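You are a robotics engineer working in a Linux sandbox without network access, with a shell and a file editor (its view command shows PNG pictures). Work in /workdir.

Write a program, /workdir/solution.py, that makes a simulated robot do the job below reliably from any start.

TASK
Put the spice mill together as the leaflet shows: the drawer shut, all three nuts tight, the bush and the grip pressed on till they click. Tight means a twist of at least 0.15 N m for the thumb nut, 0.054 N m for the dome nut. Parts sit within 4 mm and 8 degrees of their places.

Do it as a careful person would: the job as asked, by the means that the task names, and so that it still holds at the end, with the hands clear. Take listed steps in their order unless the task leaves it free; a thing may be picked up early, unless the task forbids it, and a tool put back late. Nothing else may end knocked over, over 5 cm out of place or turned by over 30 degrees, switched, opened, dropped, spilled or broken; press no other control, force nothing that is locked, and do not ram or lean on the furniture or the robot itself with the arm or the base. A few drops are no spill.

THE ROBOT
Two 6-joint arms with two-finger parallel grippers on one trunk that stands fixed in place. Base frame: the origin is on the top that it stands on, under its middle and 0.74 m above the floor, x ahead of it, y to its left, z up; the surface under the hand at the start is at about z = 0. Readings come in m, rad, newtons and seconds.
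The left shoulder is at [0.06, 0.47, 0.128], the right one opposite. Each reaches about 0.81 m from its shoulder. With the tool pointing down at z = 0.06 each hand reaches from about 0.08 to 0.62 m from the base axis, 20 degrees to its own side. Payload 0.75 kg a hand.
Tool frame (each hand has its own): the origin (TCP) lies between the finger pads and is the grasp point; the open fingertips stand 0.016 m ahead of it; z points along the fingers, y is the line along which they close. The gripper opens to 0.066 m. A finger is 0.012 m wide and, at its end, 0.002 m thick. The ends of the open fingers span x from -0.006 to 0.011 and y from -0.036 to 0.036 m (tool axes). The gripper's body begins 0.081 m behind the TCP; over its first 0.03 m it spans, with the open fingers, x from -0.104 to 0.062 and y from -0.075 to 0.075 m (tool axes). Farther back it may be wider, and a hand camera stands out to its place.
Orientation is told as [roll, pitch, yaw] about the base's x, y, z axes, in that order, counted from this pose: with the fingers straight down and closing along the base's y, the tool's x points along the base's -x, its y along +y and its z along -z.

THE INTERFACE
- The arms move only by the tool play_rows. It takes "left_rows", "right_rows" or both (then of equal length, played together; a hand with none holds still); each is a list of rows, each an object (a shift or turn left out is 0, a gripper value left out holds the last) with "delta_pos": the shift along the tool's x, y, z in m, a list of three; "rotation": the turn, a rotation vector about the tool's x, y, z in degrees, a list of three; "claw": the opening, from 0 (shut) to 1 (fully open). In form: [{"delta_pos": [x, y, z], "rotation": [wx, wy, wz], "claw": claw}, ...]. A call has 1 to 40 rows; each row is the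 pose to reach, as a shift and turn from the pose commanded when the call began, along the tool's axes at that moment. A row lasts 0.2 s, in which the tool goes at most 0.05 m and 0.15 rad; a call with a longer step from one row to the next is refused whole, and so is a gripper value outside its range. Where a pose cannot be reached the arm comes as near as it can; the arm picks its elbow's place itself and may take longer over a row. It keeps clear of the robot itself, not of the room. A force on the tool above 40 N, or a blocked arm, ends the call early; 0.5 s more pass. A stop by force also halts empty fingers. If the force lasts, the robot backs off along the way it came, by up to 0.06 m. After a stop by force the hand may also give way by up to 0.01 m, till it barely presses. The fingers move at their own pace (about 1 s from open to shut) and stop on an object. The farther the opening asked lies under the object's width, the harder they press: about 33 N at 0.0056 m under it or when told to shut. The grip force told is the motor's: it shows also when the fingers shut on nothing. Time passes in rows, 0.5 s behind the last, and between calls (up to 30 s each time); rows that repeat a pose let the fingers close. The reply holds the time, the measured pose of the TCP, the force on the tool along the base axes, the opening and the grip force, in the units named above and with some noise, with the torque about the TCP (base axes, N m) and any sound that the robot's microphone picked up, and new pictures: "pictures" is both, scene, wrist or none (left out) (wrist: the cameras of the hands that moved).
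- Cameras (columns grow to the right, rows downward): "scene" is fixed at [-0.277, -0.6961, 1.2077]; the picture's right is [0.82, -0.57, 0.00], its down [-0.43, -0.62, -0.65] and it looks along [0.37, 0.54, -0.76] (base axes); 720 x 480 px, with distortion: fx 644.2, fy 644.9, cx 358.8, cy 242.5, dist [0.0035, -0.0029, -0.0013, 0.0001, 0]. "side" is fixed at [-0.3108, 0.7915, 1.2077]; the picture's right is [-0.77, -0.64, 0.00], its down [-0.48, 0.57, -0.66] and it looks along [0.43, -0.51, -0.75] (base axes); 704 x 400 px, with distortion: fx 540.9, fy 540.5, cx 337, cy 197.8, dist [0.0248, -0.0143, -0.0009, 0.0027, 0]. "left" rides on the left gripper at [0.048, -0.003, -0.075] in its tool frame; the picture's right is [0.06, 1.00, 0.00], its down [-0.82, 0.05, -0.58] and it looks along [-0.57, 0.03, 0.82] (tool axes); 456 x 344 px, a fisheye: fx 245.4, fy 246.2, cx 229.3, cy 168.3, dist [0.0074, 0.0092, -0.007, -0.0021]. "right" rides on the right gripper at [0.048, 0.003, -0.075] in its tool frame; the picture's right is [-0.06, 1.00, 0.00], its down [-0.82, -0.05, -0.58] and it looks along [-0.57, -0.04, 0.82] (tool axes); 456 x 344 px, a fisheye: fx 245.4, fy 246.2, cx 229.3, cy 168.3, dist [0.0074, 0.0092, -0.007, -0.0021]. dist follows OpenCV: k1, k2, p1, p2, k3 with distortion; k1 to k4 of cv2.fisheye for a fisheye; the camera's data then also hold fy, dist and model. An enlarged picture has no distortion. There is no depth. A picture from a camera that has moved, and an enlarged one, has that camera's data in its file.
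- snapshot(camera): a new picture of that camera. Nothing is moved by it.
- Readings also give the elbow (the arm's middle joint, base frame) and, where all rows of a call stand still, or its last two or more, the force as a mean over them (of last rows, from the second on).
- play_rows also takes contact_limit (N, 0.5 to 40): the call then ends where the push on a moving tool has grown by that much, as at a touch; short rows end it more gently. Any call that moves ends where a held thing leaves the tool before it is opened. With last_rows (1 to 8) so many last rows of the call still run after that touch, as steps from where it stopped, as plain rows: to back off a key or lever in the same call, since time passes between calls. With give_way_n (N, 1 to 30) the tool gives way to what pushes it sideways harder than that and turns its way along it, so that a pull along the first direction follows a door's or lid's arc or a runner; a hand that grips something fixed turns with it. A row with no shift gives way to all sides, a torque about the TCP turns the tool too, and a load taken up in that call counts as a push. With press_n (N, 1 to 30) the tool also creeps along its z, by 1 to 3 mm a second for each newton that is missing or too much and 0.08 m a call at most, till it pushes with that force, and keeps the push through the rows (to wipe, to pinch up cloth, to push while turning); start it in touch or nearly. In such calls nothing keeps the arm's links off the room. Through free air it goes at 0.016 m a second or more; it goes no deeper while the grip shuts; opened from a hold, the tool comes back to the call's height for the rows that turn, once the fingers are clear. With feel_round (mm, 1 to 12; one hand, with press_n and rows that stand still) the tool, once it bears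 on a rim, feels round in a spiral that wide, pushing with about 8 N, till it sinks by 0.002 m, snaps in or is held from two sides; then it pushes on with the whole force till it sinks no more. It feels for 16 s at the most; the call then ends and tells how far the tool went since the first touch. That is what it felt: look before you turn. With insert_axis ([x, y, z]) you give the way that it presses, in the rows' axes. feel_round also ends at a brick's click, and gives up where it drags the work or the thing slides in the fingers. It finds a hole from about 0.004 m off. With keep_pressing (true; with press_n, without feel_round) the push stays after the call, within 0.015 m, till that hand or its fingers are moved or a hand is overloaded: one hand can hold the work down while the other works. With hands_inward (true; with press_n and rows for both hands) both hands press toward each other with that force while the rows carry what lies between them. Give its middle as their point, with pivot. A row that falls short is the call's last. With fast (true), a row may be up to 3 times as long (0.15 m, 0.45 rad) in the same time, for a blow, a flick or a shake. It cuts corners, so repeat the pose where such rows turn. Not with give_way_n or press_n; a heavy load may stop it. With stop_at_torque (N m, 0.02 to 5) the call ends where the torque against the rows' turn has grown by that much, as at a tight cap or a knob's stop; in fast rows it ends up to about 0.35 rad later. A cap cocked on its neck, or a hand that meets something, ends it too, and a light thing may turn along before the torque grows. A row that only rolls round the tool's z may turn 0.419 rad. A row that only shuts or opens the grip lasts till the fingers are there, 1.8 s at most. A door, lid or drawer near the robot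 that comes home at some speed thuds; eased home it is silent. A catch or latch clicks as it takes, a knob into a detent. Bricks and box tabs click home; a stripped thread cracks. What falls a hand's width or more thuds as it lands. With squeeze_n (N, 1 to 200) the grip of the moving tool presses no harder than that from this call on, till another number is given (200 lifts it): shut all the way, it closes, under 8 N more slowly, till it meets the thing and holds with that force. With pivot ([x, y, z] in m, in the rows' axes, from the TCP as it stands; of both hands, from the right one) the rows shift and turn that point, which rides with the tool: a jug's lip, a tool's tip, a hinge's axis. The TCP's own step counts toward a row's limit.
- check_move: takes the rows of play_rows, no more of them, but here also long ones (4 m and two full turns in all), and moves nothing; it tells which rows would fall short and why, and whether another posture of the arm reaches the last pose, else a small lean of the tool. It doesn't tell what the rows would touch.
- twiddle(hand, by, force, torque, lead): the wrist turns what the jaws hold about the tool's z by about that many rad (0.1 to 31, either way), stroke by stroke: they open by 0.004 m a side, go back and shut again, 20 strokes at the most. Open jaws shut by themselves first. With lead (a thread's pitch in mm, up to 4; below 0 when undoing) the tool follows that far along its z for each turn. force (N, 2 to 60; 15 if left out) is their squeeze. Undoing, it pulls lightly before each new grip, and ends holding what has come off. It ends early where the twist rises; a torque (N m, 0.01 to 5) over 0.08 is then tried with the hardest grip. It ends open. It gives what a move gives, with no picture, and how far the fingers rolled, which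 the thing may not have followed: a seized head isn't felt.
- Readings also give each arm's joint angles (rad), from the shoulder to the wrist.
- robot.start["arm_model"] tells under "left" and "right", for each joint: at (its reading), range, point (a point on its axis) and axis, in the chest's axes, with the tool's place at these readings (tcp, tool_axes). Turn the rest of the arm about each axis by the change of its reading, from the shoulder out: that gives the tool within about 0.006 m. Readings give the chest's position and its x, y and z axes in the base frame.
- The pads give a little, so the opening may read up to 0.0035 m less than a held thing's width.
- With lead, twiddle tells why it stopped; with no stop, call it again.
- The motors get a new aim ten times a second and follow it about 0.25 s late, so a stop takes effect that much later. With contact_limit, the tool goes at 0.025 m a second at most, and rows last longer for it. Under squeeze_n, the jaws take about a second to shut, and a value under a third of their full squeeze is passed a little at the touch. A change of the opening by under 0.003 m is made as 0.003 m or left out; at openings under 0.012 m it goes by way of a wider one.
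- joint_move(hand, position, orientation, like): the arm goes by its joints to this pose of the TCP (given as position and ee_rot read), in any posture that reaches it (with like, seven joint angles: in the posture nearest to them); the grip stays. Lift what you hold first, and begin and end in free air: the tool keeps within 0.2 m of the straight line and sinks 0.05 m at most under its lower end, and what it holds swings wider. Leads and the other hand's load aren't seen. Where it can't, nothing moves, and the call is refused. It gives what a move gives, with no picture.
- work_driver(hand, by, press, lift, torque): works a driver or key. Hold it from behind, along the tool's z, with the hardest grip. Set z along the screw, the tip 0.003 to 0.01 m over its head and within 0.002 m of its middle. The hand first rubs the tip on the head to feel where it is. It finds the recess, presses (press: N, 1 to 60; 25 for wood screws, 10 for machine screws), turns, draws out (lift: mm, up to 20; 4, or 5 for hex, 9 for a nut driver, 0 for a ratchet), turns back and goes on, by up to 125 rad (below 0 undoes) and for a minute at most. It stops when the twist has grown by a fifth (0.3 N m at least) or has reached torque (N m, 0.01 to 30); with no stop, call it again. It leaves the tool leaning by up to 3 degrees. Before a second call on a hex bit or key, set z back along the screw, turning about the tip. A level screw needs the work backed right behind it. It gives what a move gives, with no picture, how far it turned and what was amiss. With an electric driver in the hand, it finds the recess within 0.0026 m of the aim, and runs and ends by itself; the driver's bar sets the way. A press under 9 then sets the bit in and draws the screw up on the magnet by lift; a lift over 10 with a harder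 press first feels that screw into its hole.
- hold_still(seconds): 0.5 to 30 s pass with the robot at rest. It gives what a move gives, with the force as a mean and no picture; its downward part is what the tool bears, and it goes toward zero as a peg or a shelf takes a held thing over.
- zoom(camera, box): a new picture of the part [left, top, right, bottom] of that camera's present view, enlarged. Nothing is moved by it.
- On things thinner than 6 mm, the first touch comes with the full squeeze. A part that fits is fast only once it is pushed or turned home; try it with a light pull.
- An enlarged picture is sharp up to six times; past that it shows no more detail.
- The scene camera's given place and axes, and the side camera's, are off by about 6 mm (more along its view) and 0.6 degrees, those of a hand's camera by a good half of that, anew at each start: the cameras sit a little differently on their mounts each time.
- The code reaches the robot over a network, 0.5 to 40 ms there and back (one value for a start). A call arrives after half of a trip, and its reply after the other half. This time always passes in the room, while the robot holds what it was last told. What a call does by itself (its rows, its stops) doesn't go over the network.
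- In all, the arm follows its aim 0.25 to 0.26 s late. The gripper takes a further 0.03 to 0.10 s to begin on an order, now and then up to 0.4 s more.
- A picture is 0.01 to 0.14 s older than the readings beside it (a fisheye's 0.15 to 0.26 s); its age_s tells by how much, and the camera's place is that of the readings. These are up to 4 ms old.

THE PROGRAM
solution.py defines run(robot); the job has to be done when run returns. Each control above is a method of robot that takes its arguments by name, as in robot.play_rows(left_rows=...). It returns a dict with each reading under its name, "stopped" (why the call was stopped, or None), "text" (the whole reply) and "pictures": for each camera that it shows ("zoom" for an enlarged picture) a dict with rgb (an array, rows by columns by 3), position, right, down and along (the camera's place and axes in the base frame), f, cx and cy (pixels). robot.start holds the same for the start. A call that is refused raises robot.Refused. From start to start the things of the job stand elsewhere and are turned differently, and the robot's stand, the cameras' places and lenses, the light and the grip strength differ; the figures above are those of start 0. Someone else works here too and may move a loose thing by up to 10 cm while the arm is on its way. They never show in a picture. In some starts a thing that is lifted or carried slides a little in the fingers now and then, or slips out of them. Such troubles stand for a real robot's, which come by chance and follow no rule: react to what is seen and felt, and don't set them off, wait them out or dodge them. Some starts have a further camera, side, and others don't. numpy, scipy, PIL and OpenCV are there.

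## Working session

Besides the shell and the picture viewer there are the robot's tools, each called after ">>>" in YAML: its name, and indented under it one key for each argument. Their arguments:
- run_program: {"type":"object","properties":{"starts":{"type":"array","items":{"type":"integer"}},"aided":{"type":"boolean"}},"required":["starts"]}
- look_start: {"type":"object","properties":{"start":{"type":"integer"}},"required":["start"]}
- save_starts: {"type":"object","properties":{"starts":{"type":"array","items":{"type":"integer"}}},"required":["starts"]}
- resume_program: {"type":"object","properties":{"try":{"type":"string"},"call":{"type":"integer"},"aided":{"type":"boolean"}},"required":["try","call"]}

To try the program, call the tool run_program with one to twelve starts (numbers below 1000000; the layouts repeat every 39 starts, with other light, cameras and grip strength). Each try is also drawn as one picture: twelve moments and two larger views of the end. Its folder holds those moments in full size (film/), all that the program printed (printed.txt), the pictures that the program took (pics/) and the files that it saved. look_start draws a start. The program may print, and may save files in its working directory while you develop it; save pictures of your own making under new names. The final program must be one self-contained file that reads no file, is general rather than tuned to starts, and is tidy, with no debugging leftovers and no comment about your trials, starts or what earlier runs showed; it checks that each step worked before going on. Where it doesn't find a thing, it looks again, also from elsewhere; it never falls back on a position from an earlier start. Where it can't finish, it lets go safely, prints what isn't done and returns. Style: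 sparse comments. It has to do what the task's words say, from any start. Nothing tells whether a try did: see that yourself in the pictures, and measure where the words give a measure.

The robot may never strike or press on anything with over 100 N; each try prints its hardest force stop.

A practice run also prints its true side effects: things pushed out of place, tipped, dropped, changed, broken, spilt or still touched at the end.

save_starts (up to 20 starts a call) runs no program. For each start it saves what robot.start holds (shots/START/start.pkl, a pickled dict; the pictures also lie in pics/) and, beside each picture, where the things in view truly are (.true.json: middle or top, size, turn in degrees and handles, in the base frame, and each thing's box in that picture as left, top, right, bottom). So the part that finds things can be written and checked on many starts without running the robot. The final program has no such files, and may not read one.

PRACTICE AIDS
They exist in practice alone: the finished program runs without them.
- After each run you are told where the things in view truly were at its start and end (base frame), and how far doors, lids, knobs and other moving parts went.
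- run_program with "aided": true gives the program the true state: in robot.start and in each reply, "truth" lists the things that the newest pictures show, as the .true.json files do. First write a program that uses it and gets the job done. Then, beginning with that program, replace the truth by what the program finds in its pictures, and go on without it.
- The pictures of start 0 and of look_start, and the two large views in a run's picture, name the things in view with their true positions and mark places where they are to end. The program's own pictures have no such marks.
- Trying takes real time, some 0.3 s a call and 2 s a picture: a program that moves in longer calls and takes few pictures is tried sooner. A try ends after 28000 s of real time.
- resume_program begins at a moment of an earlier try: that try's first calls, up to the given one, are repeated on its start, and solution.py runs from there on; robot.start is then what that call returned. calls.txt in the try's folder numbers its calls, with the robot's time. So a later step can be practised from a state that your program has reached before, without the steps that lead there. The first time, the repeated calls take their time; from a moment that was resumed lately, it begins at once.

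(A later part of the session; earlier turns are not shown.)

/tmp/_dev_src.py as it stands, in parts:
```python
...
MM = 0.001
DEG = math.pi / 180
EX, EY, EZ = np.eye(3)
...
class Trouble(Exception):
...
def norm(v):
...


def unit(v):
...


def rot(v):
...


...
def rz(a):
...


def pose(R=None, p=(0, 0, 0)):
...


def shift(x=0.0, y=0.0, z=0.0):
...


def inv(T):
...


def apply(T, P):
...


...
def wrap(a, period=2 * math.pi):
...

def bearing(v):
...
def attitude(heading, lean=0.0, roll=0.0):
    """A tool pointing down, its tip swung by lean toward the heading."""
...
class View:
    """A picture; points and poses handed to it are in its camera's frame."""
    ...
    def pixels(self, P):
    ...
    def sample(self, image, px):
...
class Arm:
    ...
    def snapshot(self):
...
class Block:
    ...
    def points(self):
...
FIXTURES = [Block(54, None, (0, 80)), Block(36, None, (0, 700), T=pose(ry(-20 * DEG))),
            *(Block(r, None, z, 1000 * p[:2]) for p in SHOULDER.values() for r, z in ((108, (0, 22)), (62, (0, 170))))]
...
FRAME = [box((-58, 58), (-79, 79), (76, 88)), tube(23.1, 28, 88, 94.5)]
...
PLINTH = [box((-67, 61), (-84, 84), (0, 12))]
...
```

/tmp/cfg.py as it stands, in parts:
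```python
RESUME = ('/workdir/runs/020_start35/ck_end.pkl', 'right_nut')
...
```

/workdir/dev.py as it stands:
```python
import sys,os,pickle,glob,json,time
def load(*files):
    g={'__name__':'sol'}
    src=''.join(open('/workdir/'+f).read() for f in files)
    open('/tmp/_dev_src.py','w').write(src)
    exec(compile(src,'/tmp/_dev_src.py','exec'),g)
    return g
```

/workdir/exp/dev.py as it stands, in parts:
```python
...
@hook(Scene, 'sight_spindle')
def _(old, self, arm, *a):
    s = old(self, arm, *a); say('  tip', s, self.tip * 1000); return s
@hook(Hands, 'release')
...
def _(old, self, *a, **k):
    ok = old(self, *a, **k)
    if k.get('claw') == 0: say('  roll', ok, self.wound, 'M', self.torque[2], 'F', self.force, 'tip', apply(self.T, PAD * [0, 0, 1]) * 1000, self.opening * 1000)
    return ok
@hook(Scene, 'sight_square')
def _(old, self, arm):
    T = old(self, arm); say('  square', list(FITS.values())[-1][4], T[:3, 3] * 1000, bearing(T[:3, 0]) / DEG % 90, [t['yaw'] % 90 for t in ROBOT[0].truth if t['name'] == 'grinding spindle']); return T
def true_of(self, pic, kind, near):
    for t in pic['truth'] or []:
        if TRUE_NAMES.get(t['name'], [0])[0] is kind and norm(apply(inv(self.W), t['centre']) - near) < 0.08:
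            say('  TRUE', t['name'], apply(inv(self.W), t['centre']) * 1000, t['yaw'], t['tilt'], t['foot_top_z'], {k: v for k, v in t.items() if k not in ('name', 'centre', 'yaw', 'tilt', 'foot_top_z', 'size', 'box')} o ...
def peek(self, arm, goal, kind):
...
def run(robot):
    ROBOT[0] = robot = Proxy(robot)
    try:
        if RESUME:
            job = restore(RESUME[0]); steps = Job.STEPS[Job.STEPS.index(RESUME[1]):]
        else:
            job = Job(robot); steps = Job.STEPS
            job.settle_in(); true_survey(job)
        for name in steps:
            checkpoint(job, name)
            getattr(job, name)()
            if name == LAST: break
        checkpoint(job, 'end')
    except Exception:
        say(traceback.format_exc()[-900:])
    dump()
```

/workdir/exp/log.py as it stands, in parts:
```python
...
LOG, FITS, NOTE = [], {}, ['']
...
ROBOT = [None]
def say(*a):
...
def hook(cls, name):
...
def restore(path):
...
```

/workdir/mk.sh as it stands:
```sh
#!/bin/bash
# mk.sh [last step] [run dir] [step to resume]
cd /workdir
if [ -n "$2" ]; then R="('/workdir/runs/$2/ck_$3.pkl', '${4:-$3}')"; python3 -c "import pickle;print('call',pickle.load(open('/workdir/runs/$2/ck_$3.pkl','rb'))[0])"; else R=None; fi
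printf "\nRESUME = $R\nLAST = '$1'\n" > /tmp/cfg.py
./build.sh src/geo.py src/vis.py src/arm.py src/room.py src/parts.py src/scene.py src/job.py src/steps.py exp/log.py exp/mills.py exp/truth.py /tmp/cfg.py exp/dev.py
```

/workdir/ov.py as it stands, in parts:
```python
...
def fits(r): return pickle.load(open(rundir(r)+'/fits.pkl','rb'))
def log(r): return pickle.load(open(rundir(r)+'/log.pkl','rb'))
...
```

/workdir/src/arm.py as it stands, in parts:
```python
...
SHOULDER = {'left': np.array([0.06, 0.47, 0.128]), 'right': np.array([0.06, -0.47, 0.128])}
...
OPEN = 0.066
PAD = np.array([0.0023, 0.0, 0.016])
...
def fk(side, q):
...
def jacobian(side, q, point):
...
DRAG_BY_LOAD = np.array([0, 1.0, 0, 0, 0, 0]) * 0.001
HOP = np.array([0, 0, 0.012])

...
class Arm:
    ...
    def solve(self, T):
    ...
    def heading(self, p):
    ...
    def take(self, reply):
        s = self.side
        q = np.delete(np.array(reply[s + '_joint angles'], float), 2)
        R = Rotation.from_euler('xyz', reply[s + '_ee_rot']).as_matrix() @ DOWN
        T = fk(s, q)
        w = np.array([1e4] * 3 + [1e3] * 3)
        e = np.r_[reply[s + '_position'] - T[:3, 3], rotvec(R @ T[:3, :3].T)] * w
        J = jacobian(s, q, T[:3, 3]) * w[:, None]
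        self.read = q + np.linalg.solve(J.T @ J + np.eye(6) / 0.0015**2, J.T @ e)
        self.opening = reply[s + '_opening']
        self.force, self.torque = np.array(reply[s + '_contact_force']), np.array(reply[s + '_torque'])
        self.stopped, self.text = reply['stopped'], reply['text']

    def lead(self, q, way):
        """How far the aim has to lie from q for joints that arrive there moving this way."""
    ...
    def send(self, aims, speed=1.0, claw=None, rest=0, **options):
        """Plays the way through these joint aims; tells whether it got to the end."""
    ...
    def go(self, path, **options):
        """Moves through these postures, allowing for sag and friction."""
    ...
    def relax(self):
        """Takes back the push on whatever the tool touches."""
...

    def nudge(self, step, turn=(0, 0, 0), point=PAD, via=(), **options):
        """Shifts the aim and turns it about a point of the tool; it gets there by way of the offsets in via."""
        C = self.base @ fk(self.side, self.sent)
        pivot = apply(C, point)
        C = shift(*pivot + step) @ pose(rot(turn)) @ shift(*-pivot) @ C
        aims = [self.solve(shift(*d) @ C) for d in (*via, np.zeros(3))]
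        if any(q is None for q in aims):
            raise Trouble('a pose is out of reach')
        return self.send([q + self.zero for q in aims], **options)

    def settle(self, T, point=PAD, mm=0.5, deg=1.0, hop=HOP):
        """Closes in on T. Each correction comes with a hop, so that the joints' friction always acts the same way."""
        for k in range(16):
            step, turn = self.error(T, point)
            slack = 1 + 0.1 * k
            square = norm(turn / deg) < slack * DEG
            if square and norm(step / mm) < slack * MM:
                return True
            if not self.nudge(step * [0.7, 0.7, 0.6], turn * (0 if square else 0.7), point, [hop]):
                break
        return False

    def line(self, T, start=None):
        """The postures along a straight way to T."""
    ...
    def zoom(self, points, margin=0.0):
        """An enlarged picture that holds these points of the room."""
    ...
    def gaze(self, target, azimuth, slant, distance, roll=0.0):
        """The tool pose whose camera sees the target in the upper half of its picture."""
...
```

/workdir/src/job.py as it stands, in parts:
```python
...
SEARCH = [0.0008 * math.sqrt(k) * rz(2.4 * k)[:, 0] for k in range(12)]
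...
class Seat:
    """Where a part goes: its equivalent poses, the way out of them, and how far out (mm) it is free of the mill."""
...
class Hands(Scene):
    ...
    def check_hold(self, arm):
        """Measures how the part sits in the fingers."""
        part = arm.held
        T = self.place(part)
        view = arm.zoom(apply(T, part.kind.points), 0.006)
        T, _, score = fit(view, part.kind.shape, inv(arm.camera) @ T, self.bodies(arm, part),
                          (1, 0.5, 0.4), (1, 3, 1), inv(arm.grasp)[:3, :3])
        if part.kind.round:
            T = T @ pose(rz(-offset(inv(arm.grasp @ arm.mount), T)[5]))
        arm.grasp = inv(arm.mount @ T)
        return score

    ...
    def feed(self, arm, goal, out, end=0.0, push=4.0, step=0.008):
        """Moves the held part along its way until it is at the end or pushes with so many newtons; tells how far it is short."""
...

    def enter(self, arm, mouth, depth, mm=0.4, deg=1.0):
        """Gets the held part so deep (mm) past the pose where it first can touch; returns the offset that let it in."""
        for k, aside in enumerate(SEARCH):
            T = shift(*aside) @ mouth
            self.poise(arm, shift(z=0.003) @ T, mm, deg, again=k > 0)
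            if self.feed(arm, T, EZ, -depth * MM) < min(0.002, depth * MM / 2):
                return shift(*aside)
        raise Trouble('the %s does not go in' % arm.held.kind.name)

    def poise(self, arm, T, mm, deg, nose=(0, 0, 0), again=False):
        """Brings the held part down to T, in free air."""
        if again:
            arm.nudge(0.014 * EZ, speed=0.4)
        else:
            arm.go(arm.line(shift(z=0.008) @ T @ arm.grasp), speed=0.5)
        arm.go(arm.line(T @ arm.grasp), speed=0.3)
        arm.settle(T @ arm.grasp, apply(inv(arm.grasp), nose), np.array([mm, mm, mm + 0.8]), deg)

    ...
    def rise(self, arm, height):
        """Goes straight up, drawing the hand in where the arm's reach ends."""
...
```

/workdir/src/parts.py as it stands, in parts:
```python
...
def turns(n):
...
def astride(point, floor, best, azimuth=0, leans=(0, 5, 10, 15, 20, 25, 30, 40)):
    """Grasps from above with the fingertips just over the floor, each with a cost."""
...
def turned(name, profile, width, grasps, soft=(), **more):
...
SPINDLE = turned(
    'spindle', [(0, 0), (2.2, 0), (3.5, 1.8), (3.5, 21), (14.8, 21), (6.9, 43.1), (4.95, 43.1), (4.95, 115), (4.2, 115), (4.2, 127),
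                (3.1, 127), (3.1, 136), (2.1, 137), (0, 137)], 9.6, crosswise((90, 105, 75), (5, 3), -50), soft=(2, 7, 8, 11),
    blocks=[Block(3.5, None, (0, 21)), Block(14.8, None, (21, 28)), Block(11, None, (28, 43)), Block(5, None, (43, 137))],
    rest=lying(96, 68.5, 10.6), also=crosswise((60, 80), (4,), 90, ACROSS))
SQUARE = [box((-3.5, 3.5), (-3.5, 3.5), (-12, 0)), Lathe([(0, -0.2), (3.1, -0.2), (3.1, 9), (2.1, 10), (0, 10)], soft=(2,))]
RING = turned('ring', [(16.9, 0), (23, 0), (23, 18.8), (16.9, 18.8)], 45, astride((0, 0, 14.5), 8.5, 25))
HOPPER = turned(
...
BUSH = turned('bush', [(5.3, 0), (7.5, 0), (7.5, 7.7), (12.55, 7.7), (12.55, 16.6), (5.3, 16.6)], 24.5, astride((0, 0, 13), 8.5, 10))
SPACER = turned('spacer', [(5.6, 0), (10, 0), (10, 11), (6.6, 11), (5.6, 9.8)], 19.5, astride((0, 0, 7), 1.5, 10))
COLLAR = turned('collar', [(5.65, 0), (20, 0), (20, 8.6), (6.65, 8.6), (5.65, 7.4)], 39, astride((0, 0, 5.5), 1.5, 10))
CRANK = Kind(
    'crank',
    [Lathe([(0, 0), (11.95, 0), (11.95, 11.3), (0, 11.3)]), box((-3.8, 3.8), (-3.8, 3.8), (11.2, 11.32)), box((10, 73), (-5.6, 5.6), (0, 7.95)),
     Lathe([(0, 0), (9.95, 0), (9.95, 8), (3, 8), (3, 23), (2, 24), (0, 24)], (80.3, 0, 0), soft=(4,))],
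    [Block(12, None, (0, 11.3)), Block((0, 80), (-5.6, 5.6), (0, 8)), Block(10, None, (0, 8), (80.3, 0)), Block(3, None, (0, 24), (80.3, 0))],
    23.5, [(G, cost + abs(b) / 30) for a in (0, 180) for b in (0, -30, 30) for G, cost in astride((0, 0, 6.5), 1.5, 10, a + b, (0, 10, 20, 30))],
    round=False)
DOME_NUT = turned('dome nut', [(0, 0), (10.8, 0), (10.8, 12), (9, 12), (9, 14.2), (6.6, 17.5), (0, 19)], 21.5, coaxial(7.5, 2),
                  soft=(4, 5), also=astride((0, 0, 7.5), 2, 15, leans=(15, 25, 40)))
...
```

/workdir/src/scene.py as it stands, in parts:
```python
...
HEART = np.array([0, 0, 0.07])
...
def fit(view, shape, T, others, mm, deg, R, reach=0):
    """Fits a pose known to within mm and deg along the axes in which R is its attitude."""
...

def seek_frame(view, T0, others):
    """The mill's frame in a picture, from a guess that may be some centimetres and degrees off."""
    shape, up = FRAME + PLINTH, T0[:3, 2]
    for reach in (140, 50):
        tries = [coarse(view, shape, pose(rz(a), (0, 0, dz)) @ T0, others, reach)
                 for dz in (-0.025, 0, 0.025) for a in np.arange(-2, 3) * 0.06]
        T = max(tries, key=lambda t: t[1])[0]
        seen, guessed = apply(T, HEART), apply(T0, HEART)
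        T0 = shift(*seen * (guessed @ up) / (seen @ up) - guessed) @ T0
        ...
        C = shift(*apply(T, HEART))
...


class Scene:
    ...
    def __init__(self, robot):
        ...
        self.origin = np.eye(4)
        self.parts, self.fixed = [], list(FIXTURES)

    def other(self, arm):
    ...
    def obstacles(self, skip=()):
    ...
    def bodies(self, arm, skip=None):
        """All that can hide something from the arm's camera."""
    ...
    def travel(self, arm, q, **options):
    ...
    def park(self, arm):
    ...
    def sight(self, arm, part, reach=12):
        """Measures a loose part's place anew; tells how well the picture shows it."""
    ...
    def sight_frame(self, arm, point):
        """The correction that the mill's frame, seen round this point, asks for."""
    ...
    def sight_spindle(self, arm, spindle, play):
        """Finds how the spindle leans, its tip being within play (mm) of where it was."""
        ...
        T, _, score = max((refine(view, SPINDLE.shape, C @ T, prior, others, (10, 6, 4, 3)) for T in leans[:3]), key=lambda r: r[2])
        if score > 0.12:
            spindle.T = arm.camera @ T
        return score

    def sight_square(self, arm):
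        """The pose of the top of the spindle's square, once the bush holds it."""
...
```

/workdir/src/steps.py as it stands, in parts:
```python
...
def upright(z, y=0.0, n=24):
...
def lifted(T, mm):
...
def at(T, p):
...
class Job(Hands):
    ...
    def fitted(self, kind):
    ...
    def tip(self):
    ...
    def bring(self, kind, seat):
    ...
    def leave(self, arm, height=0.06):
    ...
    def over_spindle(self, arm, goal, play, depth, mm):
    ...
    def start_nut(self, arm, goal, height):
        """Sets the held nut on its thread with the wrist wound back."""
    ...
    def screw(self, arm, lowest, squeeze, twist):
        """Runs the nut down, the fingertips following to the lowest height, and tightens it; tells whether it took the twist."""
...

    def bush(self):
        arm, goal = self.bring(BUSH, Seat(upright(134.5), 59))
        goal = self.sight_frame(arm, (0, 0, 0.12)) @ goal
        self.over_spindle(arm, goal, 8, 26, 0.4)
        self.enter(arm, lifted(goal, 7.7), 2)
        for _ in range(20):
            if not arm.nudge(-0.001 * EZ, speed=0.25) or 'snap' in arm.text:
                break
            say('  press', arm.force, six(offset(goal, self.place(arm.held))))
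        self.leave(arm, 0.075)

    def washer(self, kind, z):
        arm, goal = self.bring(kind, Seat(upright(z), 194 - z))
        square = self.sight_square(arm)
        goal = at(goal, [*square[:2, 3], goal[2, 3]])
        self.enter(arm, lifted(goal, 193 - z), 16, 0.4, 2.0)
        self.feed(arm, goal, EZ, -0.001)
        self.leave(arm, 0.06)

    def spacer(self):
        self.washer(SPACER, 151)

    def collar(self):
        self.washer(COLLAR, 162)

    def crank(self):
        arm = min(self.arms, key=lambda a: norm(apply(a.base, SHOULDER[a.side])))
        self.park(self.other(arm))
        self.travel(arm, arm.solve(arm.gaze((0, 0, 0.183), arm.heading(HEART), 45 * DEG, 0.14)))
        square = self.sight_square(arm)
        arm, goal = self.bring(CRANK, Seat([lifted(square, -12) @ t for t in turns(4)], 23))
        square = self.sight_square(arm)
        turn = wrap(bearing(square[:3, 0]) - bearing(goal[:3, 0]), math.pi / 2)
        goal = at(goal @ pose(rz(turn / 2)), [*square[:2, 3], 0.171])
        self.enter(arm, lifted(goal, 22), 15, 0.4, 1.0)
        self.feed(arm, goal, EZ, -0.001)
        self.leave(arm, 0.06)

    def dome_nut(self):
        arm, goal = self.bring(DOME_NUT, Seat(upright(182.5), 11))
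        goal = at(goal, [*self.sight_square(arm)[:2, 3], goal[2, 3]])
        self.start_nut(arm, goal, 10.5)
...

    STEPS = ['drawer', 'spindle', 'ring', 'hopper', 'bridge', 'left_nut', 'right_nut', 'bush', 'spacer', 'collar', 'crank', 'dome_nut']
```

```bash
cd /workdir && python3 - <<'E'
s=open('src/arm.py').read()
s=s.replace("HOP = np.array([0, 0, 0.012])","STIFFNESS = np.array([70, 320, 280, 75, 130, 10])\nHOP = np.array([0, 0, 0.012])")
a=s.index('    def nudge(');b=s.index('    def settle(')
s=s[:a]+'''    def sway(self, moves, point, **options):
        """Takes the aim through these shifts and turns about a point of the tool, each counted from where it is now."""
        C = self.base @ fk(self.side, self.sent)
        pivot = apply(C, point)
        aims = [self.solve(shift(*pivot + step) @ pose(rot(turn)) @ shift(*-pivot) @ C) for step, turn in moves]
        if any(q is None for q in aims):
            raise Trouble('a pose is out of reach')
        return self.send([q + self.zero for q in aims], **options)

    def nudge(self, step, turn=(0, 0, 0), point=PAD, via=(), **options):
        return self.sway([(step + d, turn) for d in (*via, 0)], point, **options)

    def push(self, force, point=PAD):
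        """Bears with this force on what a point of the tool touches."""
        q = self.q
        torque = jacobian(self.side, q, apply(fk(self.side, q), point))[:3].T @ (force @ self.base[:3, :3])
        return self.send([q + self.lead(q, 0) + torque / STIFFNESS], speed=0.25, rest=1)

'''+s[b:]
open('src/arm.py','w').write(s)

s=open('src/parts.py').read()
a=s.index("23.5, [(G, cost + abs(b)");b=s.index("DOME_NUT =")
s=s[:a]+"23, astride((0, 0, 6.5), 1.5, 10, leans=(-20, -10, 0, 5, 10, 15, 20, 30)), round=False)\n"+s[b:]
open('src/parts.py','w').write(s)

s=open('src/job.py').read()
a=s.index('    def enter(');b=s.index('    def poise(')
s=s[:a]+'''    def rub(self, arm, radius, yaw):
        """Circles and rocks the held part on what it rests on, so that it finds its way in."""
        t = np.linspace(0, 1, 37)[1:]
        moves = [(radius * MM * math.sin(math.pi * u)**0.5 * rz(10 * math.pi * u)[:, 0], yaw * DEG * math.sin(2 * math.pi * u) * EZ) for u in t[:-1]]
        arm.sway([*moves, (np.zeros(3), np.zeros(3))], inv(arm.grasp)[:3, 3])

    def enter(self, arm, mouth, depth, mm=0.4, deg=1.0, yaw=0):
        """Gets the held part so deep (mm) past the pose where it first can touch."""
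        for k, aside in enumerate(SEARCH):
            T = shift(*aside) @ mouth
            self.poise(arm, shift(z=0.003) @ T, mm, deg, again=k > 0)
            for again in (True, False):
                if self.feed(arm, T, EZ, -depth * MM) < min(0.002, depth * MM / 2):
                    return
                if again:
                    self.rub(arm, 2.5, yaw * min(k + 1, 3))
        raise Trouble('the %s does not go in' % arm.held.kind.name)

    def press(self, part, opening):
        """Presses the part down with the fingertips until it clicks."""
        top = apply(part.T, (0, 0, part.kind.points[:, 2].max()))
        blocks, ways = self.obstacles([p for p in self.parts if p.fitted]), []
        for arm, lean, roll in itertools.product(self.arms, np.arange(0, 25, 3) * DEG, (0, math.pi)):
            corner = PAD + [0.005 * math.cos(roll) * (lean > 0), 0, 0]
            T = pose(attitude(arm.heading(top), lean, roll), top) @ shift(*-corner)
            ways.append((self.cost(arm, [T, shift(z=0.05) @ T], opening, blocks) + lean * 10, arm, T, corner))
        cost, arm, T, corner = min(ways, key=first)
        if cost == math.inf:
            raise Trouble('no way to press the %s' % part.kind.name)
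        self.park(self.other(arm))
        self.travel(arm, arm.solve(shift(z=0.05) @ T), claw=0.03)
        before = part.middle
        self.sight(arm, part, 3)
        T = shift(*(part.middle - before)[:2]) @ T
        arm.go(arm.line(shift(z=0.003) @ T), speed=0.5, claw=opening)
        arm.settle(shift(z=0.003) @ T, corner, np.array([0.8, 0.8, 1.5]), 0.8)
        arm.nudge(-0.006 * EZ, speed=0.25)
        for newtons in (10, 17, 24, 30, 35, 48):
            going = arm.push(-newtons * EZ, corner)
            clicked = 'snap' in arm.text
            say('  press', newtons, arm.force, (apply(arm.T, corner) - top) * 1000)
            if clicked or not going:
                break
        arm.relax()
        self.rise(arm, 0.06)
        return clicked

'''+s[b:]
s=s.replace('''        T, _, score = fit(view, part.kind.shape, inv(arm.camera) @ T, self.bodies(arm, part),
                          (1, 0.5, 0.4), (1, 3, 1), inv(arm.grasp)[:3, :3])
''','''        guesses = [inv(arm.camera) @ T @ pose(rz(a * DEG)) for a in ((0, -3, 3, -7, 7) if part.kind is CRANK else (0,))]
        T, _, score = max((fit(view, part.kind.shape, T, self.bodies(arm, part), (1, 0.5, 0.4), (1, 3, 1), inv(arm.grasp)[:3, :3])
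                           for T in guesses), key=lambda f: f[2])
''')
open('src/job.py','w').write(s)

s=open('src/scene.py').read()
a=s.index('    def sight_square(')
s=s[:a]+'''    def sight_square(self, arm, yaws):
        """The pose of the top of the spindle's square, once the bush holds it, from guesses of its yaw."""
        T0 = shift(z=0.183)
        view, C, others = arm.zoom([T0[:3, 3]]), inv(arm.camera), self.bodies(arm, self.fitted(SPINDLE))
        T, _, score = max((fit(view, SQUARE, C @ T0 @ pose(rz(a)), others, (1.5, 1.5, 0.5), (0.3, 0.3, 8), np.eye(3), 3) for a in yaws),
                          key=lambda f: f[2])
        return arm.camera @ T if score > 0.18 else T0
'''
open('src/scene.py','w').write(s)

s=open('src/steps.py').read()
a=s.index('    def bush(');b=s.index('    def dome_nut(')
s=s[:a]+'''    def bush(self):
        arm, goal = self.bring(BUSH, Seat(upright(134.5), 59))
        goal = self.sight_frame(arm, (0, 0, 0.12)) @ goal
        self.over_spindle(arm, goal, 8, 26, 0.4)
        self.enter(arm, lifted(goal, 7.7), 4)
        self.feed(arm, goal, EZ)
        self.leave(arm, 0.06)
        self.fitted(SPINDLE).T, self.fitted(BUSH).T = shift(z=0.056), shift(z=0.135)
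        self.press(self.fitted(BUSH), 0.016)

    def square(self):
        """Measures how the spindle's square is turned."""
        arm = min(self.arms, key=lambda a: norm(apply(a.base, SHOULDER[a.side])))
        self.park(self.other(arm))
        yaws = []
        for swing, slant in ((0, 45), (-30, 40), (30, 40)):
            q = arm.solve(arm.gaze((0, 0, 0.183), arm.heading(HEART) + swing * DEG, slant * DEG, 0.14))
            if q is not None:
                self.travel(arm, q, claw=OPEN)
                yaws.append(bearing(self.sight_square(arm, np.arange(9) * 10 * DEG)[:3, 0]))
        self.yaw = min(yaws, key=lambda a: sum(abs(wrap(a - b, math.pi / 2)) for b in yaws))

    def on_spindle(self, arm, goal):
        return at(goal, [*self.sight_square(arm, [self.yaw])[:2, 3], goal[2, 3]])

    def washer(self, kind, z):
        arm, goal = self.bring(kind, Seat(upright(z), 194 - z))
        goal = self.on_spindle(arm, goal)
        self.enter(arm, lifted(goal, 193 - z), 16, 0.4, 2.0)
        self.feed(arm, goal, EZ)
        self.leave(arm, 0.06)

    def spacer(self):
        self.washer(SPACER, 151)

    def collar(self):
        self.washer(COLLAR, 162)

    def crank(self):
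        arm, goal = self.bring(CRANK, Seat([pose(rz(self.yaw), (0, 0, 0.171)) @ t for t in turns(4)], 23))
        goal = self.on_spindle(arm, goal)
        self.enter(arm, lifted(goal, 22), 15, 0.4, 1.0, 15)
        self.feed(arm, goal, EZ)
        self.leave(arm, 0.06)

'''+s[b:]
s=s.replace("goal = at(goal, [*self.sight_square(arm)[:2, 3], goal[2, 3]])","goal = self.on_spindle(arm, goal)")
s=s.replace("'bush', 'spacer'","'bush', 'square', 'spacer'")
open('src/steps.py','w').write(s)
s=open('exp/dev.py').read()
s=s.replace("def _(old, self, arm):\n    T = old(self, arm); say('  square'","def _(old, self, arm, *a):\n    T = old(self, arm, *a); say('  square'")
open('exp/dev.py','w').write(s)
E
./mk.sh x 022_start35 bush
```

```text
call 352
```

>>> resume_program:
  try: "022_start35"
  call: 352
  aided: true

```text
start 35: the program ran to its end; ended at 611 s after 135 calls; force stops 0; side effects: none; picture: runs/023_start35/film.png
truly, at the start (base frame, m): mill drawer middle [0.216, 0.336, 0.021], turned -79.0 degrees; grinding spindle middle [0.052, 0.226, 0.01], turned -103.0 degrees; grinding ring middle [0.296, 0.453, 0.01], turned -26.0 degrees; brass hopper middle [0.342, 0.198, 0.018], turned -180.0 degrees; mill bridge middle [0.126, 0.606, 0.006], turned -165.0 degrees; spacer middle [0.333, -0.121, 0.006], turned 78.0 degrees; notched collar middle [0.196, -0.017, 0.005], turned -142.0 degrees; mill crank middle [0.25, -0.109, 0.012], turned -157.0 degrees; thumb nut middle [0.084, -0.037, 0.007], turned 41.0 degrees; thumb nut middle [0.364, -0.177, 0.007], turned 149.0 degrees; nylon bush middle [0.344, 0.05, 0.009], turned -5.0 degrees; dome nut middle [0.29, -0.306, 0.01], turned -165.0 degrees; crank grip middle [0.386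, -0.08, 0.013], turned 64.0 degrees; leaflet middle [0.525, 0.265, 0.133], turned -98.0 degrees; spindle block middle [0.345, 0.35, 0.011], turned -90.0 degrees; cumin jar middle [0.615, -0.52, 0.046], turned -58.0 degrees
truly, at the end (base frame, m): mill drawer middle [0.213, 0.15, 0.033], turned -90.0 degrees; grinding spindle middle [0.235, 0.149, 0.125], turned 123.0 degrees; grinding ring middle [0.235, 0.149, 0.097], turned -167.0 degrees; brass hopper middle [0.235, 0.149, 0.112], turned -14.0 degrees; mill bridge middle [0.235, 0.149, 0.137], turned -90.0 degrees; spacer middle [0.235, 0.149, 0.157], turned 89.0 degrees; notched collar middle [0.235, 0.15, 0.167], turned -121.0 degrees; mill crank middle [0.285, -0.093, 0.012], turned -157.0 degrees; thumb nut middle [0.235, 0.212, 0.147], turned -174.0 degrees; thumb nut middle [0.235, 0.088, 0.147], turned 71.0 degrees; nylon bush middle [0.235, 0.149, 0.143], turned 11.0 degrees; dome nut middle [0.29, -0.306, 0.01], turned -165.0 degrees; crank grip middle [0.386, -0.08, 0.013], turned 64.0 degrees; spindle block middle [0.345, 0.35, 0.011], turned -90.0 degrees; leaflet middle [0.535, 0.263, 0.133], turned -95.0 degrees
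```

```bash
cd /workdir && cut -c1-150 runs/023_start35/trace.txt | grep -v "settle True\|mine\| enter"
```

```text
352 == bush t 477.80
352   plan bush 1.1s left final 0.09 [ 109. -100.] [0. 0.] lean [10, 10]
355   sight bush 0.59 [ 0.26  0.98 -0.02  0.01 -0.01  2.03]
365   hold 0.40 open 23.00 [ 0.4   0.19  0.11  0.02  0.57 -0.  ]
366   frame 0.61 [-0.4   0.59 -0.17] [-0.01 -0.01  0.14]
367   tip 0.46 [  0.25  -0.22 193.01]
380   feed 5 left -0.66 [ -0.3   -0.22 -26.66  -0.01  -0.78  -0.11] F [-0.1  0.3  1.8]
388   feed 2 left -1.37 [ 2.2   0.29 -5.37  0.02 -0.51 -0.38] F [ 1.2 -3.8  1.9]
389   feed 1 left 1.52 [ 2.65  0.15  1.52 -0.06 -0.71 -0.23] F [ 0.7 -1.4 10.6]
393   TRUE nylon bush [ -0.  -1. 144.] 11.00 0 [0.135, 0.152] 
396   sight bush 0.26 [ 0.91 -1.26  0.05  0.   -0.   -5.68]
402   press 10 [ 0.9 -2.1 10.6] [ 1.01 -1.82  0.02]
403   press 17 [ 0.   1.1 12.6] [ 1.01 -1.71 -0.09]
404   press 24 [ 0.9 -0.9 18.9] [ 1.01 -1.62 -0.19]
405     heard: snap
405   press 30 [ 2.4 -2.3 26.4] [ 0.96 -1.63 -1.1 ]
407 == square t 527.70
410   square 0.24 [  0.44  -1.   183.11] 31.62 [32.0]
412   square 0.31 [  0.54  -2.55 183.25] 19.47 [32.0]
414   square 0.27 [  1.21  -1.24 183.17] 42.61 [32.0]
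414 == spacer t 534.50
414   plan spacer 0.5s left final 2.08 [  98. -271.] [0. 0.] lean [30, 30]
417   sight spacer 0.41 [ 0.3   1.21  0.   -0.01  0.02 -0.13]
426   hold 0.47 open 18.30 [ 0.26  0.3   0.18 -0.07  0.84  0.  ]
427   square 0.46 [  0.72  -1.18 183.07] 31.26 [32.0]
435   feed 5 left -0.57 [ -1.03  -0.22 -16.57   0.09  -0.82  -0.26] F [-0.2  0.8  1.5]
439   feed 4 left 0.87 [ 0.17  0.15  0.87  0.06 -1.29  0.02] F [-1.2  0.9  5.7]
443   TRUE spacer [ -0.  -1. 157.] 89.00 0 [0.151, 0.162] 
443 == collar t 561.70
443   plan collar 1.0s left final 0.02 [ -39. -167.] [0. 0.] lean [10, 10]
446   sight collar 0.48 [ 0.87  0.63 -0.01  0.    0.01  1.9 ]
456   hold 0.41 open 38.90 [ 0.93  0.2   0.4  -0.14 -0.23  0.  ]
457   square 0.38 [  0.17  -0.05 183.02] 31.09 [33.0]
465   feed 3 left 0.05 [  0.23  -0.18 -15.95  -0.01  -0.58  -0.23] F [ 2.3 -4.9  2.3]
468   feed 3 left 0.87 [ 0.96  0.04  0.87  0.04 -1.51 -0.26] F [ 1.9 -2.9  9.3]
472   TRUE notched collar [ -0.  -0. 167.] -121.00 0 [0.162, 0.171] 
472 == crank t 589.90
472   plan crank 0.2s right relay 1.54 [  50.9  -243.76] [ -97.72 -209.16] lean [10, 10]
475   sight crank 0.35 [ 0.25 -1.    0.11 -0.   -0.09  0.05]
486 STOP play_rows stopped in row 1 (right hand): the held thing left the tool; the commanded pose is now the measured one
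487 most recent call last):
  File "solution.py", line 1746, in run
    getattr(job, name)()
    ~~~~~~~~~~~~~~~~~~^^
  File "solution.py", line 1546, in crank
    arm, goal = self.bring(CRANK, Seat([pose(rz(self.yaw), (0, 0, 0.171)) @ t for t in turns(4)], 23))
                ~~~~~~~~~~^^^^^^^^^^^^^^^^^^^^^^^^^^^^^^^^^^^^^^^^^^^^^^^^^^^^^^^^^^^^^^^^^^^^^^^^^^^^
  File "solution.py", line 1413, in bring
    self.lay(way.arm, way.goal)
    ~~~~~~~~^^^^^^^^^^^^^^^^^^^
  File "solution.py", line 1350, in lay
    self.travel(arm, arm.solve(shift(z=RISE) @ goal @ arm.grasp))
    ~~~~~~~~~~~^^^^^^^^^^^^^^^^^^^^^^^^^^^^^^^^^^^^^^^^^^^^^^^^^^
  File "solution.py", line 975, in travel
    raise Trouble('the %s arm was stopped: %s' % (arm.side, arm.stopped))
sol.Trouble: the right arm was stopped: stopped in row 1 (right hand): the held thing left the tool; the commanded pose is now the measured one
```

```bash
cd /workdir && python3 - <<'E'
from ov import *
for r,a,b in (('023_start35',480,487),('022_start35',472,480)):
  for l in log(r):
    if l['tag']=='call' and a<=l['n']<=b and l['name']!='zoom':
        s='right' if r[:3]=='023' else 'left'
        print(l['n'],l['name'],[x.replace(s+'_','') for x in l['text'].split('\n') if x.startswith(('t:',s+'_pos',s+'_open',s+'_grip',s+'_contact','heard'))])
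E
python3 - <<'E'
import cv2,glob
from mont import mont
fs=sorted(glob.glob('/workdir/runs/023_start35/film/*.png')); print(fs[-2:]); print(cv2.imread(fs[-1]).shape)
E
M=1 H=60 python3 cr.py 023_start35:475,410,412,414
```

```text
480 play_rows ['t: 603.7', 'position: [0.2837, -0.0989, 0.0215]', 'contact_force: [-0.9, -1.8, 1.5]', 'opening: 0.0347', 'gripper_force: 0.1']
481 play_rows ['t: 604.6', 'position: [0.2839, -0.0985, 0.0222]', 'contact_force: [-0.5, 0.0, 1.6]', 'opening: 0.0347', 'gripper_force: 0.0']
482 play_rows ['t: 605.6', 'position: [0.2842, -0.0981, 0.0211]', 'contact_force: [-1.6, -0.4, 2.4]', 'opening: 0.0347', 'gripper_force: 0.1']
483 play_rows ['t: 606.5', 'position: [0.2849, -0.0974, 0.0221]', 'contact_force: [-0.7, -1.1, 0.7]', 'opening: 0.0347', 'gripper_force: 0.0']
484 play_rows ['t: 607.6', 'position: [0.2852, -0.0972, 0.0218]', 'contact_force: [-2.5, -3.3, 2.7]', 'opening: 0.0228', 'gripper_force: 33.3']
485 play_rows ['t: 608.9', 'position: [0.2849, -0.0971, 0.0762]', 'contact_force: [0.4, 0.6, -1.8]', 'opening: 0.0239', 'gripper_force: 0.1']
486 play_rows ['t: 610.2', 'position: [0.2862, -0.0969, 0.0787]', 'contact_force: [-0.1, 0.1, 0.5]', 'opening: 0.0', 'gripper_force: 25.4']
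487 joint_move ['t: 610.9', 'position: [0.2855, -0.098, 0.0787]', 'contact_force: [-1.0, -1.7, -0.1]', 'opening: 0.0', 'gripper_force: 25.9']
472 play_rows ['t: 591.3', 'position: [0.2844, -0.0944, 0.0184]', 'contact_force: [-0.6, -2.4, 5.4]', 'opening: 0.0357', 'gripper_force: 0.1']
473 play_rows ['t: 592.2', 'position: [0.2848, -0.095, 0.0198]', 'contact_force: [0.4, -1.3, 1.0]', 'opening: 0.036', 'gripper_force: 0.0']
474 play_rows ['t: 593.4', 'position: [0.2848, -0.095, 0.0196]', 'contact_force: [0.5, -1.3, 4.3]', 'opening: 0.0224', 'gripper_force: 33.0']
475 play_rows ['t: 594.8', 'position: [0.2843, -0.0949, 0.0741]', 'contact_force: [0.1, -0.6, -1.6]', 'opening: 0.0216', 'gripper_force: 33.0']
476 play_rows ['t: 598.0', 'position: [0.2366, 0.1299, 0.2369]', 'contact_force: [1.9, -3.2, 0.5]', 'opening: 0.0216', 'gripper_force: 32.8']
479 play_rows ['t: 599.3', 'position: [0.2376, 0.15, 0.2193]', 'contact_force: [2.7, -3.4, 0.9]', 'opening: 0.0216', 'gripper_force: 33.6']
480 play_rows ['t: 600.0', 'position: [0.2379, 0.1503, 0.2135]', 'contact_force: [1.8, -2.1, 0.9]', 'opening: 0.0216', 'gripper_force: 32.6']
['/workdir/runs/023_start35/film/10_588s.png', '/workdir/runs/023_start35/film/11_611s.png']
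(400, 640, 3)
```

View /workdir/v/a.png

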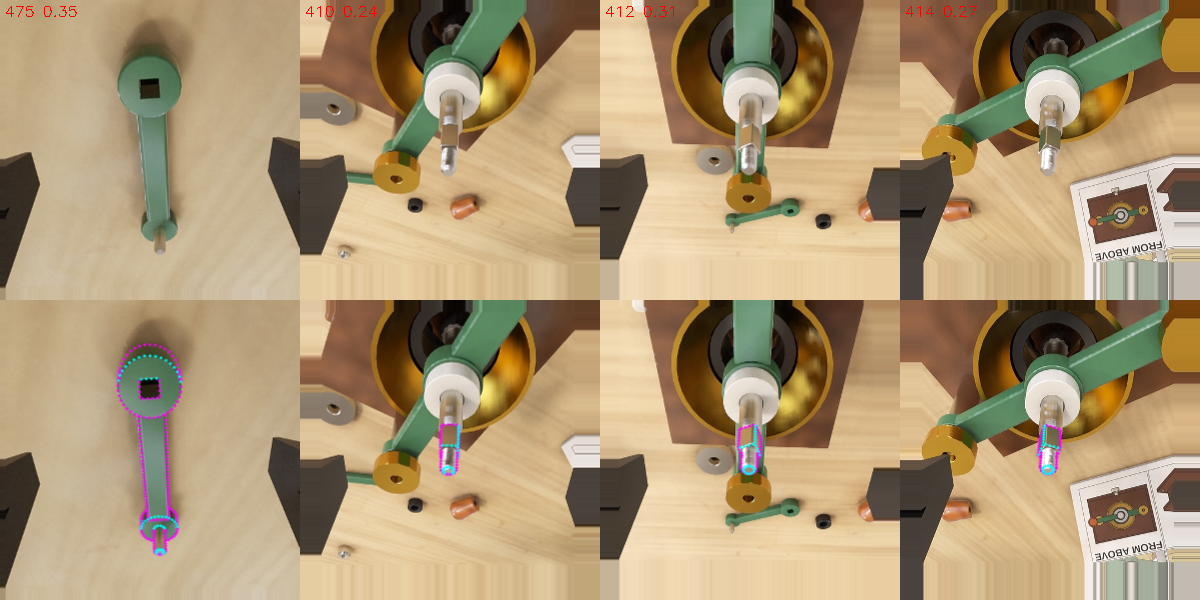

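```bash
cd /workdir && H=14 python3 cr.py 023_start35:410,412,414,427,457
```

```text
(no output)
```

View /workdir/v/a.png

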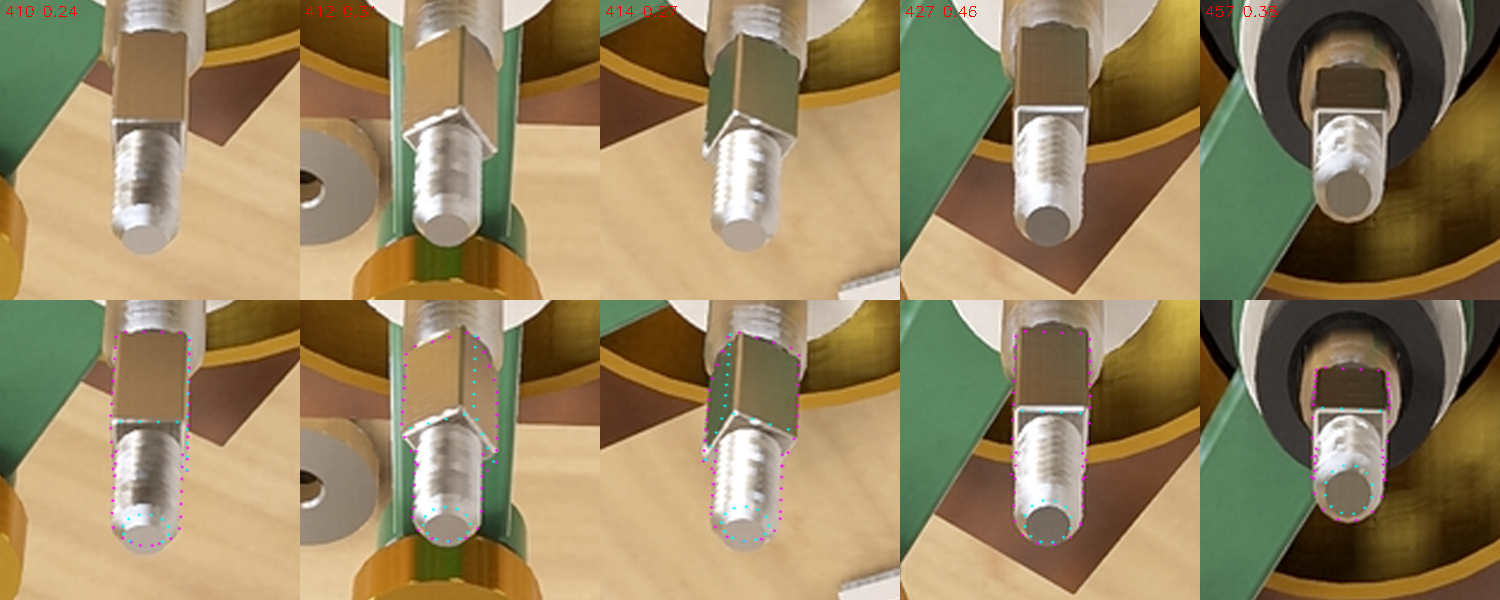

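```bash
cd /workdir && cat > t28.py <<'E'
from ov import *
def flats(view,T):
    """T: camera<-square top, yaw 0 = room"""
    eye=unit(inv(T)[:2,3])
    s,t=np.meshgrid(np.arange(2.6,4.7,0.1),np.arange(-3,3.1,0.25),indexing='ij')
    out=np.zeros(90)
    for a in range(360):
        R=rz(a*DEG); w=R[:2,0]@eye
        if w>0.2:
            P=np.c_[s.ravel(),t.ravel(),0*s.ravel()]*MM@R.T
            prof=view.sample(view.log,view.pixels(apply(T,P))).reshape(*s.shape,3).mean(1)
            out[a%90]+=(np.diff(prof,axis=0)**2).sum()*min(1,(w-0.2)/0.3)
    return out/out.mean()
for r,ns in (('022_start35',(419,446,465,478)),('023_start35',(410,412,414,427,457))):
    F=fits(r); tot=0
    for n in ns:
        f=[f for k,f in F.items() if k[0]==n][-1]; v=View(f[0])
        C=[T for s,T in f[3] if len(s)==len(FRAME+PLINTH)][0]
        p=(inv(C)@f[2])[:3,3]; sc=flats(v,C@shift(*p)); tot=tot+sc
        print(n,sc.argmax(),sc[::5].round(1))
    print(tot.argmax())
E
python3 t28.py
```

```text
419 33 [1.2 1.  0.7 0.5 0.4 0.9 2.2 2.5 1.  0.5 0.5 0.7 0.9 1.  1.  1.  1.  1.1]
446 33 [0.7 0.7 0.7 0.6 0.6 1.2 2.7 2.6 1.1 0.7 0.8 0.9 0.9 0.8 0.7 0.7 0.7 0.7]
465 32 [0.7 0.5 0.4 0.4 0.7 1.5 2.9 3.1 1.7 0.6 0.4 0.4 0.6 0.7 0.8 0.8 0.8 0.8]
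478 34 [0.4 0.3 0.4 0.7 0.8 1.1 3.  3.9 1.6 0.7 1.  1.1 0.8 0.5 0.4 0.3 0.5 0.5]
33
410 35 [0.9 0.6 0.5 0.3 0.3 0.7 1.4 2.1 1.7 1.4 1.1 1.  1.  0.9 0.9 1.  1.2 1.1]
412 33 [0.2 0.2 0.3 0.6 1.2 2.1 3.6 3.7 2.  0.9 0.5 0.4 0.4 0.5 0.6 0.4 0.2 0.2]
414 30 [0.4 0.7 0.7 0.6 0.9 2.7 4.5 3.3 1.5 0.6 0.3 0.2 0.2 0.2 0.2 0.2 0.2 0.3]
427 33 [0.9 0.8 0.7 0.6 0.5 1.  2.2 2.6 1.2 0.5 0.5 0.6 0.8 0.9 1.  1.1 1.1 1. ]
457 33 [0.9 0.9 0.8 0.7 0.6 1.  2.4 2.4 1.  0.7 0.8 0.9 0.9 0.9 0.8 0.8 0.8 0.8]
33
```

```bash
cd /workdir && python3 - <<'E'
s=open('src/scene.py').read()
a=s.index('    def sight_square(')
s=s[:a].rstrip()+'\n'
s=s.replace('''        if score > 0.12:
            spindle.T = arm.camera @ T
        return score
''','''        if score > 0.12:
            spindle.T = arm.camera @ T
        return view
''')
s=s.replace("def seek_frame(",'''def flats(view, T):
    """For each degree of turn, how clearly the upper edges of the spindle's square show round the pose T."""
    eye, scores = unit(inv(T)[:2, 3]), np.zeros(90)
    out, along = np.meshgrid(np.arange(2.6, 4.7, 0.1), np.arange(-3, 3.1, 0.25), indexing='ij')
    P = np.c_[out.ravel(), along.ravel(), np.zeros(out.size)] * MM
    for a in range(360):
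        R = rz(a * DEG)
        profile = view.sample(view.log, view.pixels(apply(T, P @ R.T))).reshape(*out.shape, 3).mean(1)
        scores[a % 90] += (np.diff(profile, axis=0)**2).sum() * np.clip((R[:2, 0] @ eye - 0.2) / 0.3, 0, 1)
    return scores / scores.mean()


def seek_frame(''')
s=s.replace("self.parts, self.fixed = [], list(FIXTURES)","self.parts, self.fixed, self.square = [], list(FIXTURES), np.zeros(90)")
open('src/scene.py','w').write(s)
s=open('src/parts.py').read()
a=s.index("SQUARE = ");b=s.index("RING = turned(")
s=s[:a]+s[b:]
open('src/parts.py','w').write(s)
s=open('src/steps.py').read()
a=s.index('    def square(');b=s.index('    def washer(')
s=s[:a]+'''    def on_spindle(self, arm, goal):
        """Centres the goal on the spindle as the camera sees it, and notes how the square is turned."""
        spindle = self.fitted(SPINDLE)
        spindle.T = shift(z=0.056)
        view = self.sight_spindle(arm, spindle, 3)
        self.square = self.square + flats(view, inv(arm.camera) @ shift(*apply(spindle.T, (0, 0, 0.127))))
        return at(goal, [*self.tip[:2], goal[2, 3]])

'''+s[b:]
a=s.index('    def crank(')
s=s[:a]+'''    def crank(self):
        arm, goal = self.bring(CRANK, Seat([pose(rz(self.square.argmax() * DEG), (0, 0, 0.171)) @ t for t in turns(4)], 23))
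        goal = self.on_spindle(arm, goal)
        goal = goal @ pose(rz(wrap(self.square.argmax() * DEG - bearing(goal[:3, 0]), math.pi / 2)))
        self.enter(arm, lifted(goal, 22), 15, 0.4, 1.0, 10)
        self.feed(arm, goal, EZ)
        self.leave(arm, 0.06)

    def dome_nut(self):
        arm, goal = self.bring(DOME_NUT, Seat(upright(182.5), 11))
        goal = self.on_spindle(arm, goal)
        self.start_nut(arm, goal, 10.5)
        peek(self, arm, goal, DOME_NUT)
        self.screw(arm, 0.185, 30, 0.12)
        peek(self, arm, goal, CRANK)
        self.leave(arm)

    STEPS = ['drawer', 'spindle', 'ring', 'hopper', 'bridge', 'left_nut', 'right_nut', 'bush', 'spacer', 'collar', 'crank', 'dome_nut']
'''
open('src/steps.py','w').write(s)
s=open('exp/dev.py').read()
a=s.index("@hook(Scene, 'sight_square')");b=s.index("def true_of(")
s=s[:a]+s[b:]
s=s.replace("s = old(self, arm, *a); say('  tip', s, self.tip * 1000); return s","s = old(self, arm, *a); say('  tip', list(FITS.values())[-1][4], self.tip * 1000, self.square.argmax(), [t['yaw'] % 90 for t in ROBOT[0].truth if t['name'] == 'grinding spindle']); return s")
s=s.replace("            job = restore(RESUME[0]);","            job = restore(RESUME[0]); job.__dict__.setdefault('square', np.zeros(90));")
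s=s.replace("if k.get('claw') == 0: say('  roll', ok,","if k.get('claw') == 0 and self.held.kind is DOME_NUT:\n        self.snapshot(); say([(t['name'], t['yaw'], t['foot_top_z']) for t in ROBOT[0].truth if t['name'] in ('dome nut', 'mill crank')])\n    if k.get('claw') == 0: say('  roll', ok,")
open('exp/dev.py','w').write(s)
E
./mk.sh x 023_start35 collar
```

```text
call 443
```

>>> resume_program:
  try: "023_start35"
  call: 443
  aided: true

```text
start 35: the program ran to its end; ended at 591 s after 29 calls; force stops 0; side effects: none; picture: runs/024_start35/film.png
truly, at the start (base frame, m): mill drawer middle [0.216, 0.336, 0.021], turned -79.0 degrees; grinding spindle middle [0.052, 0.226, 0.01], turned -103.0 degrees; grinding ring middle [0.296, 0.453, 0.01], turned -26.0 degrees; brass hopper middle [0.342, 0.198, 0.018], turned -180.0 degrees; mill bridge middle [0.126, 0.606, 0.006], turned -165.0 degrees; spacer middle [0.333, -0.121, 0.006], turned 78.0 degrees; notched collar middle [0.196, -0.017, 0.005], turned -142.0 degrees; mill crank middle [0.25, -0.109, 0.012], turned -157.0 degrees; thumb nut middle [0.084, -0.037, 0.007], turned 41.0 degrees; thumb nut middle [0.364, -0.177, 0.007], turned 149.0 degrees; nylon bush middle [0.344, 0.05, 0.009], turned -5.0 degrees; dome nut middle [0.29, -0.306, 0.01], turned -165.0 degrees; crank grip middle [0.386, -0.08, 0.013], turned 64.0 degrees; leaflet middle [0.525, 0.265, 0.133], turned -98.0 degrees; spindle block middle [0.345, 0.35, 0.011], turned -90.0 degrees; cumin jar middle [0.615, -0.52, 0.046], turned -58.0 degrees
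truly, at the end (base frame, m): mill drawer middle [0.213, 0.15, 0.033], turned -90.0 degrees; grinding spindle middle [0.235, 0.15, 0.125], turned 123.0 degrees; grinding ring middle [0.235, 0.149, 0.097], turned -167.0 degrees; brass hopper middle [0.235, 0.149, 0.112], turned -14.0 degrees; mill bridge middle [0.235, 0.149, 0.137], turned -90.0 degrees; spacer middle [0.235, 0.149, 0.158], turned 86.0 degrees; notched collar middle [0.235, 0.15, 0.168], turned -120.0 degrees; mill crank middle [0.25, -0.109, 0.012], turned -157.0 degrees; thumb nut middle [0.235, 0.212, 0.147], turned -174.0 degrees; thumb nut middle [0.235, 0.088, 0.147], turned 71.0 degrees; nylon bush middle [0.235, 0.149, 0.144], turned 21.0 degrees; dome nut middle [0.29, -0.306, 0.01], turned -165.0 degrees; crank grip middle [0.386, -0.08, 0.013], turned 64.0 degrees; spindle block middle [0.345, 0.35, 0.011], turned -90.0 degrees; leaflet middle [0.535, 0.263, 0.133], turned -95.0 degrees; cumin jar middle [0.615, -0.52, 0.046], turned -58.0 degrees
```

```bash
cd /workdir && cut -c1-150 runs/024_start35/trace.txt | grep -v "settle True\|mine\| enter"
```

```text
443 == collar t 561.30
443   plan collar 0.9s left final 0.02 [ -39. -167.] [0. 0.] lean [10, 10]
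446   sight collar 0.46 [ 0.81  0.69 -0.01  0.    0.01  1.64]
456   hold 0.40 open 38.90 [ 0.32  0.2   0.19 -0.11 -0.18  0.  ]
457   tip 0.27 [  0.12   0.16 193.  ] 0 [32.0]
465   feed 3 left -0.66 [  0.09  -0.19 -16.66  -0.04  -0.52  -0.2 ] F [ 2.1 -3.4  0.8]
468   feed 3 left 1.94 [ 0.71  0.13  1.94 -0.03 -1.2  -0.18] F [ 2.  -2.7  6.9]
472   TRUE notched collar [ -0.  -0. 168.] -120.00 0 [0.163, 0.172] 
472 == crank t 591.00
472 ~~~~^^
  File "solution.py", line 1542, in crank
    arm, goal = self.bring(CRANK, Seat([pose(rz(self.square.argmax() * DEG), (0, 0, 0.171)) @ t for t in turns(4)], 23))
                ~~~~~~~~~~^^^^^^^^^^^^^^^^^^^^^^^^^^^^^^^^^^^^^^^^^^^^^^^^^^^^^^^^^^^^^^^^^^^^^^^^^^^^^^^^^^^^^^^^^^^^^^
  File "solution.py", line 1411, in bring
    thing, way, final = self.plan(part, seat)
                        ~~~~~~~~~^^^^^^^^^^^^
  File "solution.py", line 1589, in <lambda>
    setattr(cls, name, lambda *a, **k: f(old, *a, **k))
                                       ~^^^^^^^^^^^^^^
  File "solution.py", line 1691, in _
    t = time.process_time(); p = old(self, part, *a, **k)
                                 ~~~^^^^^^^^^^^^^^^^^^^^^
  File "solution.py", line 1229, in plan
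    raise Trouble('no way to take the %s to its place' % part.kind.name)
sol.Trouble: no way to take the crank to its place
```

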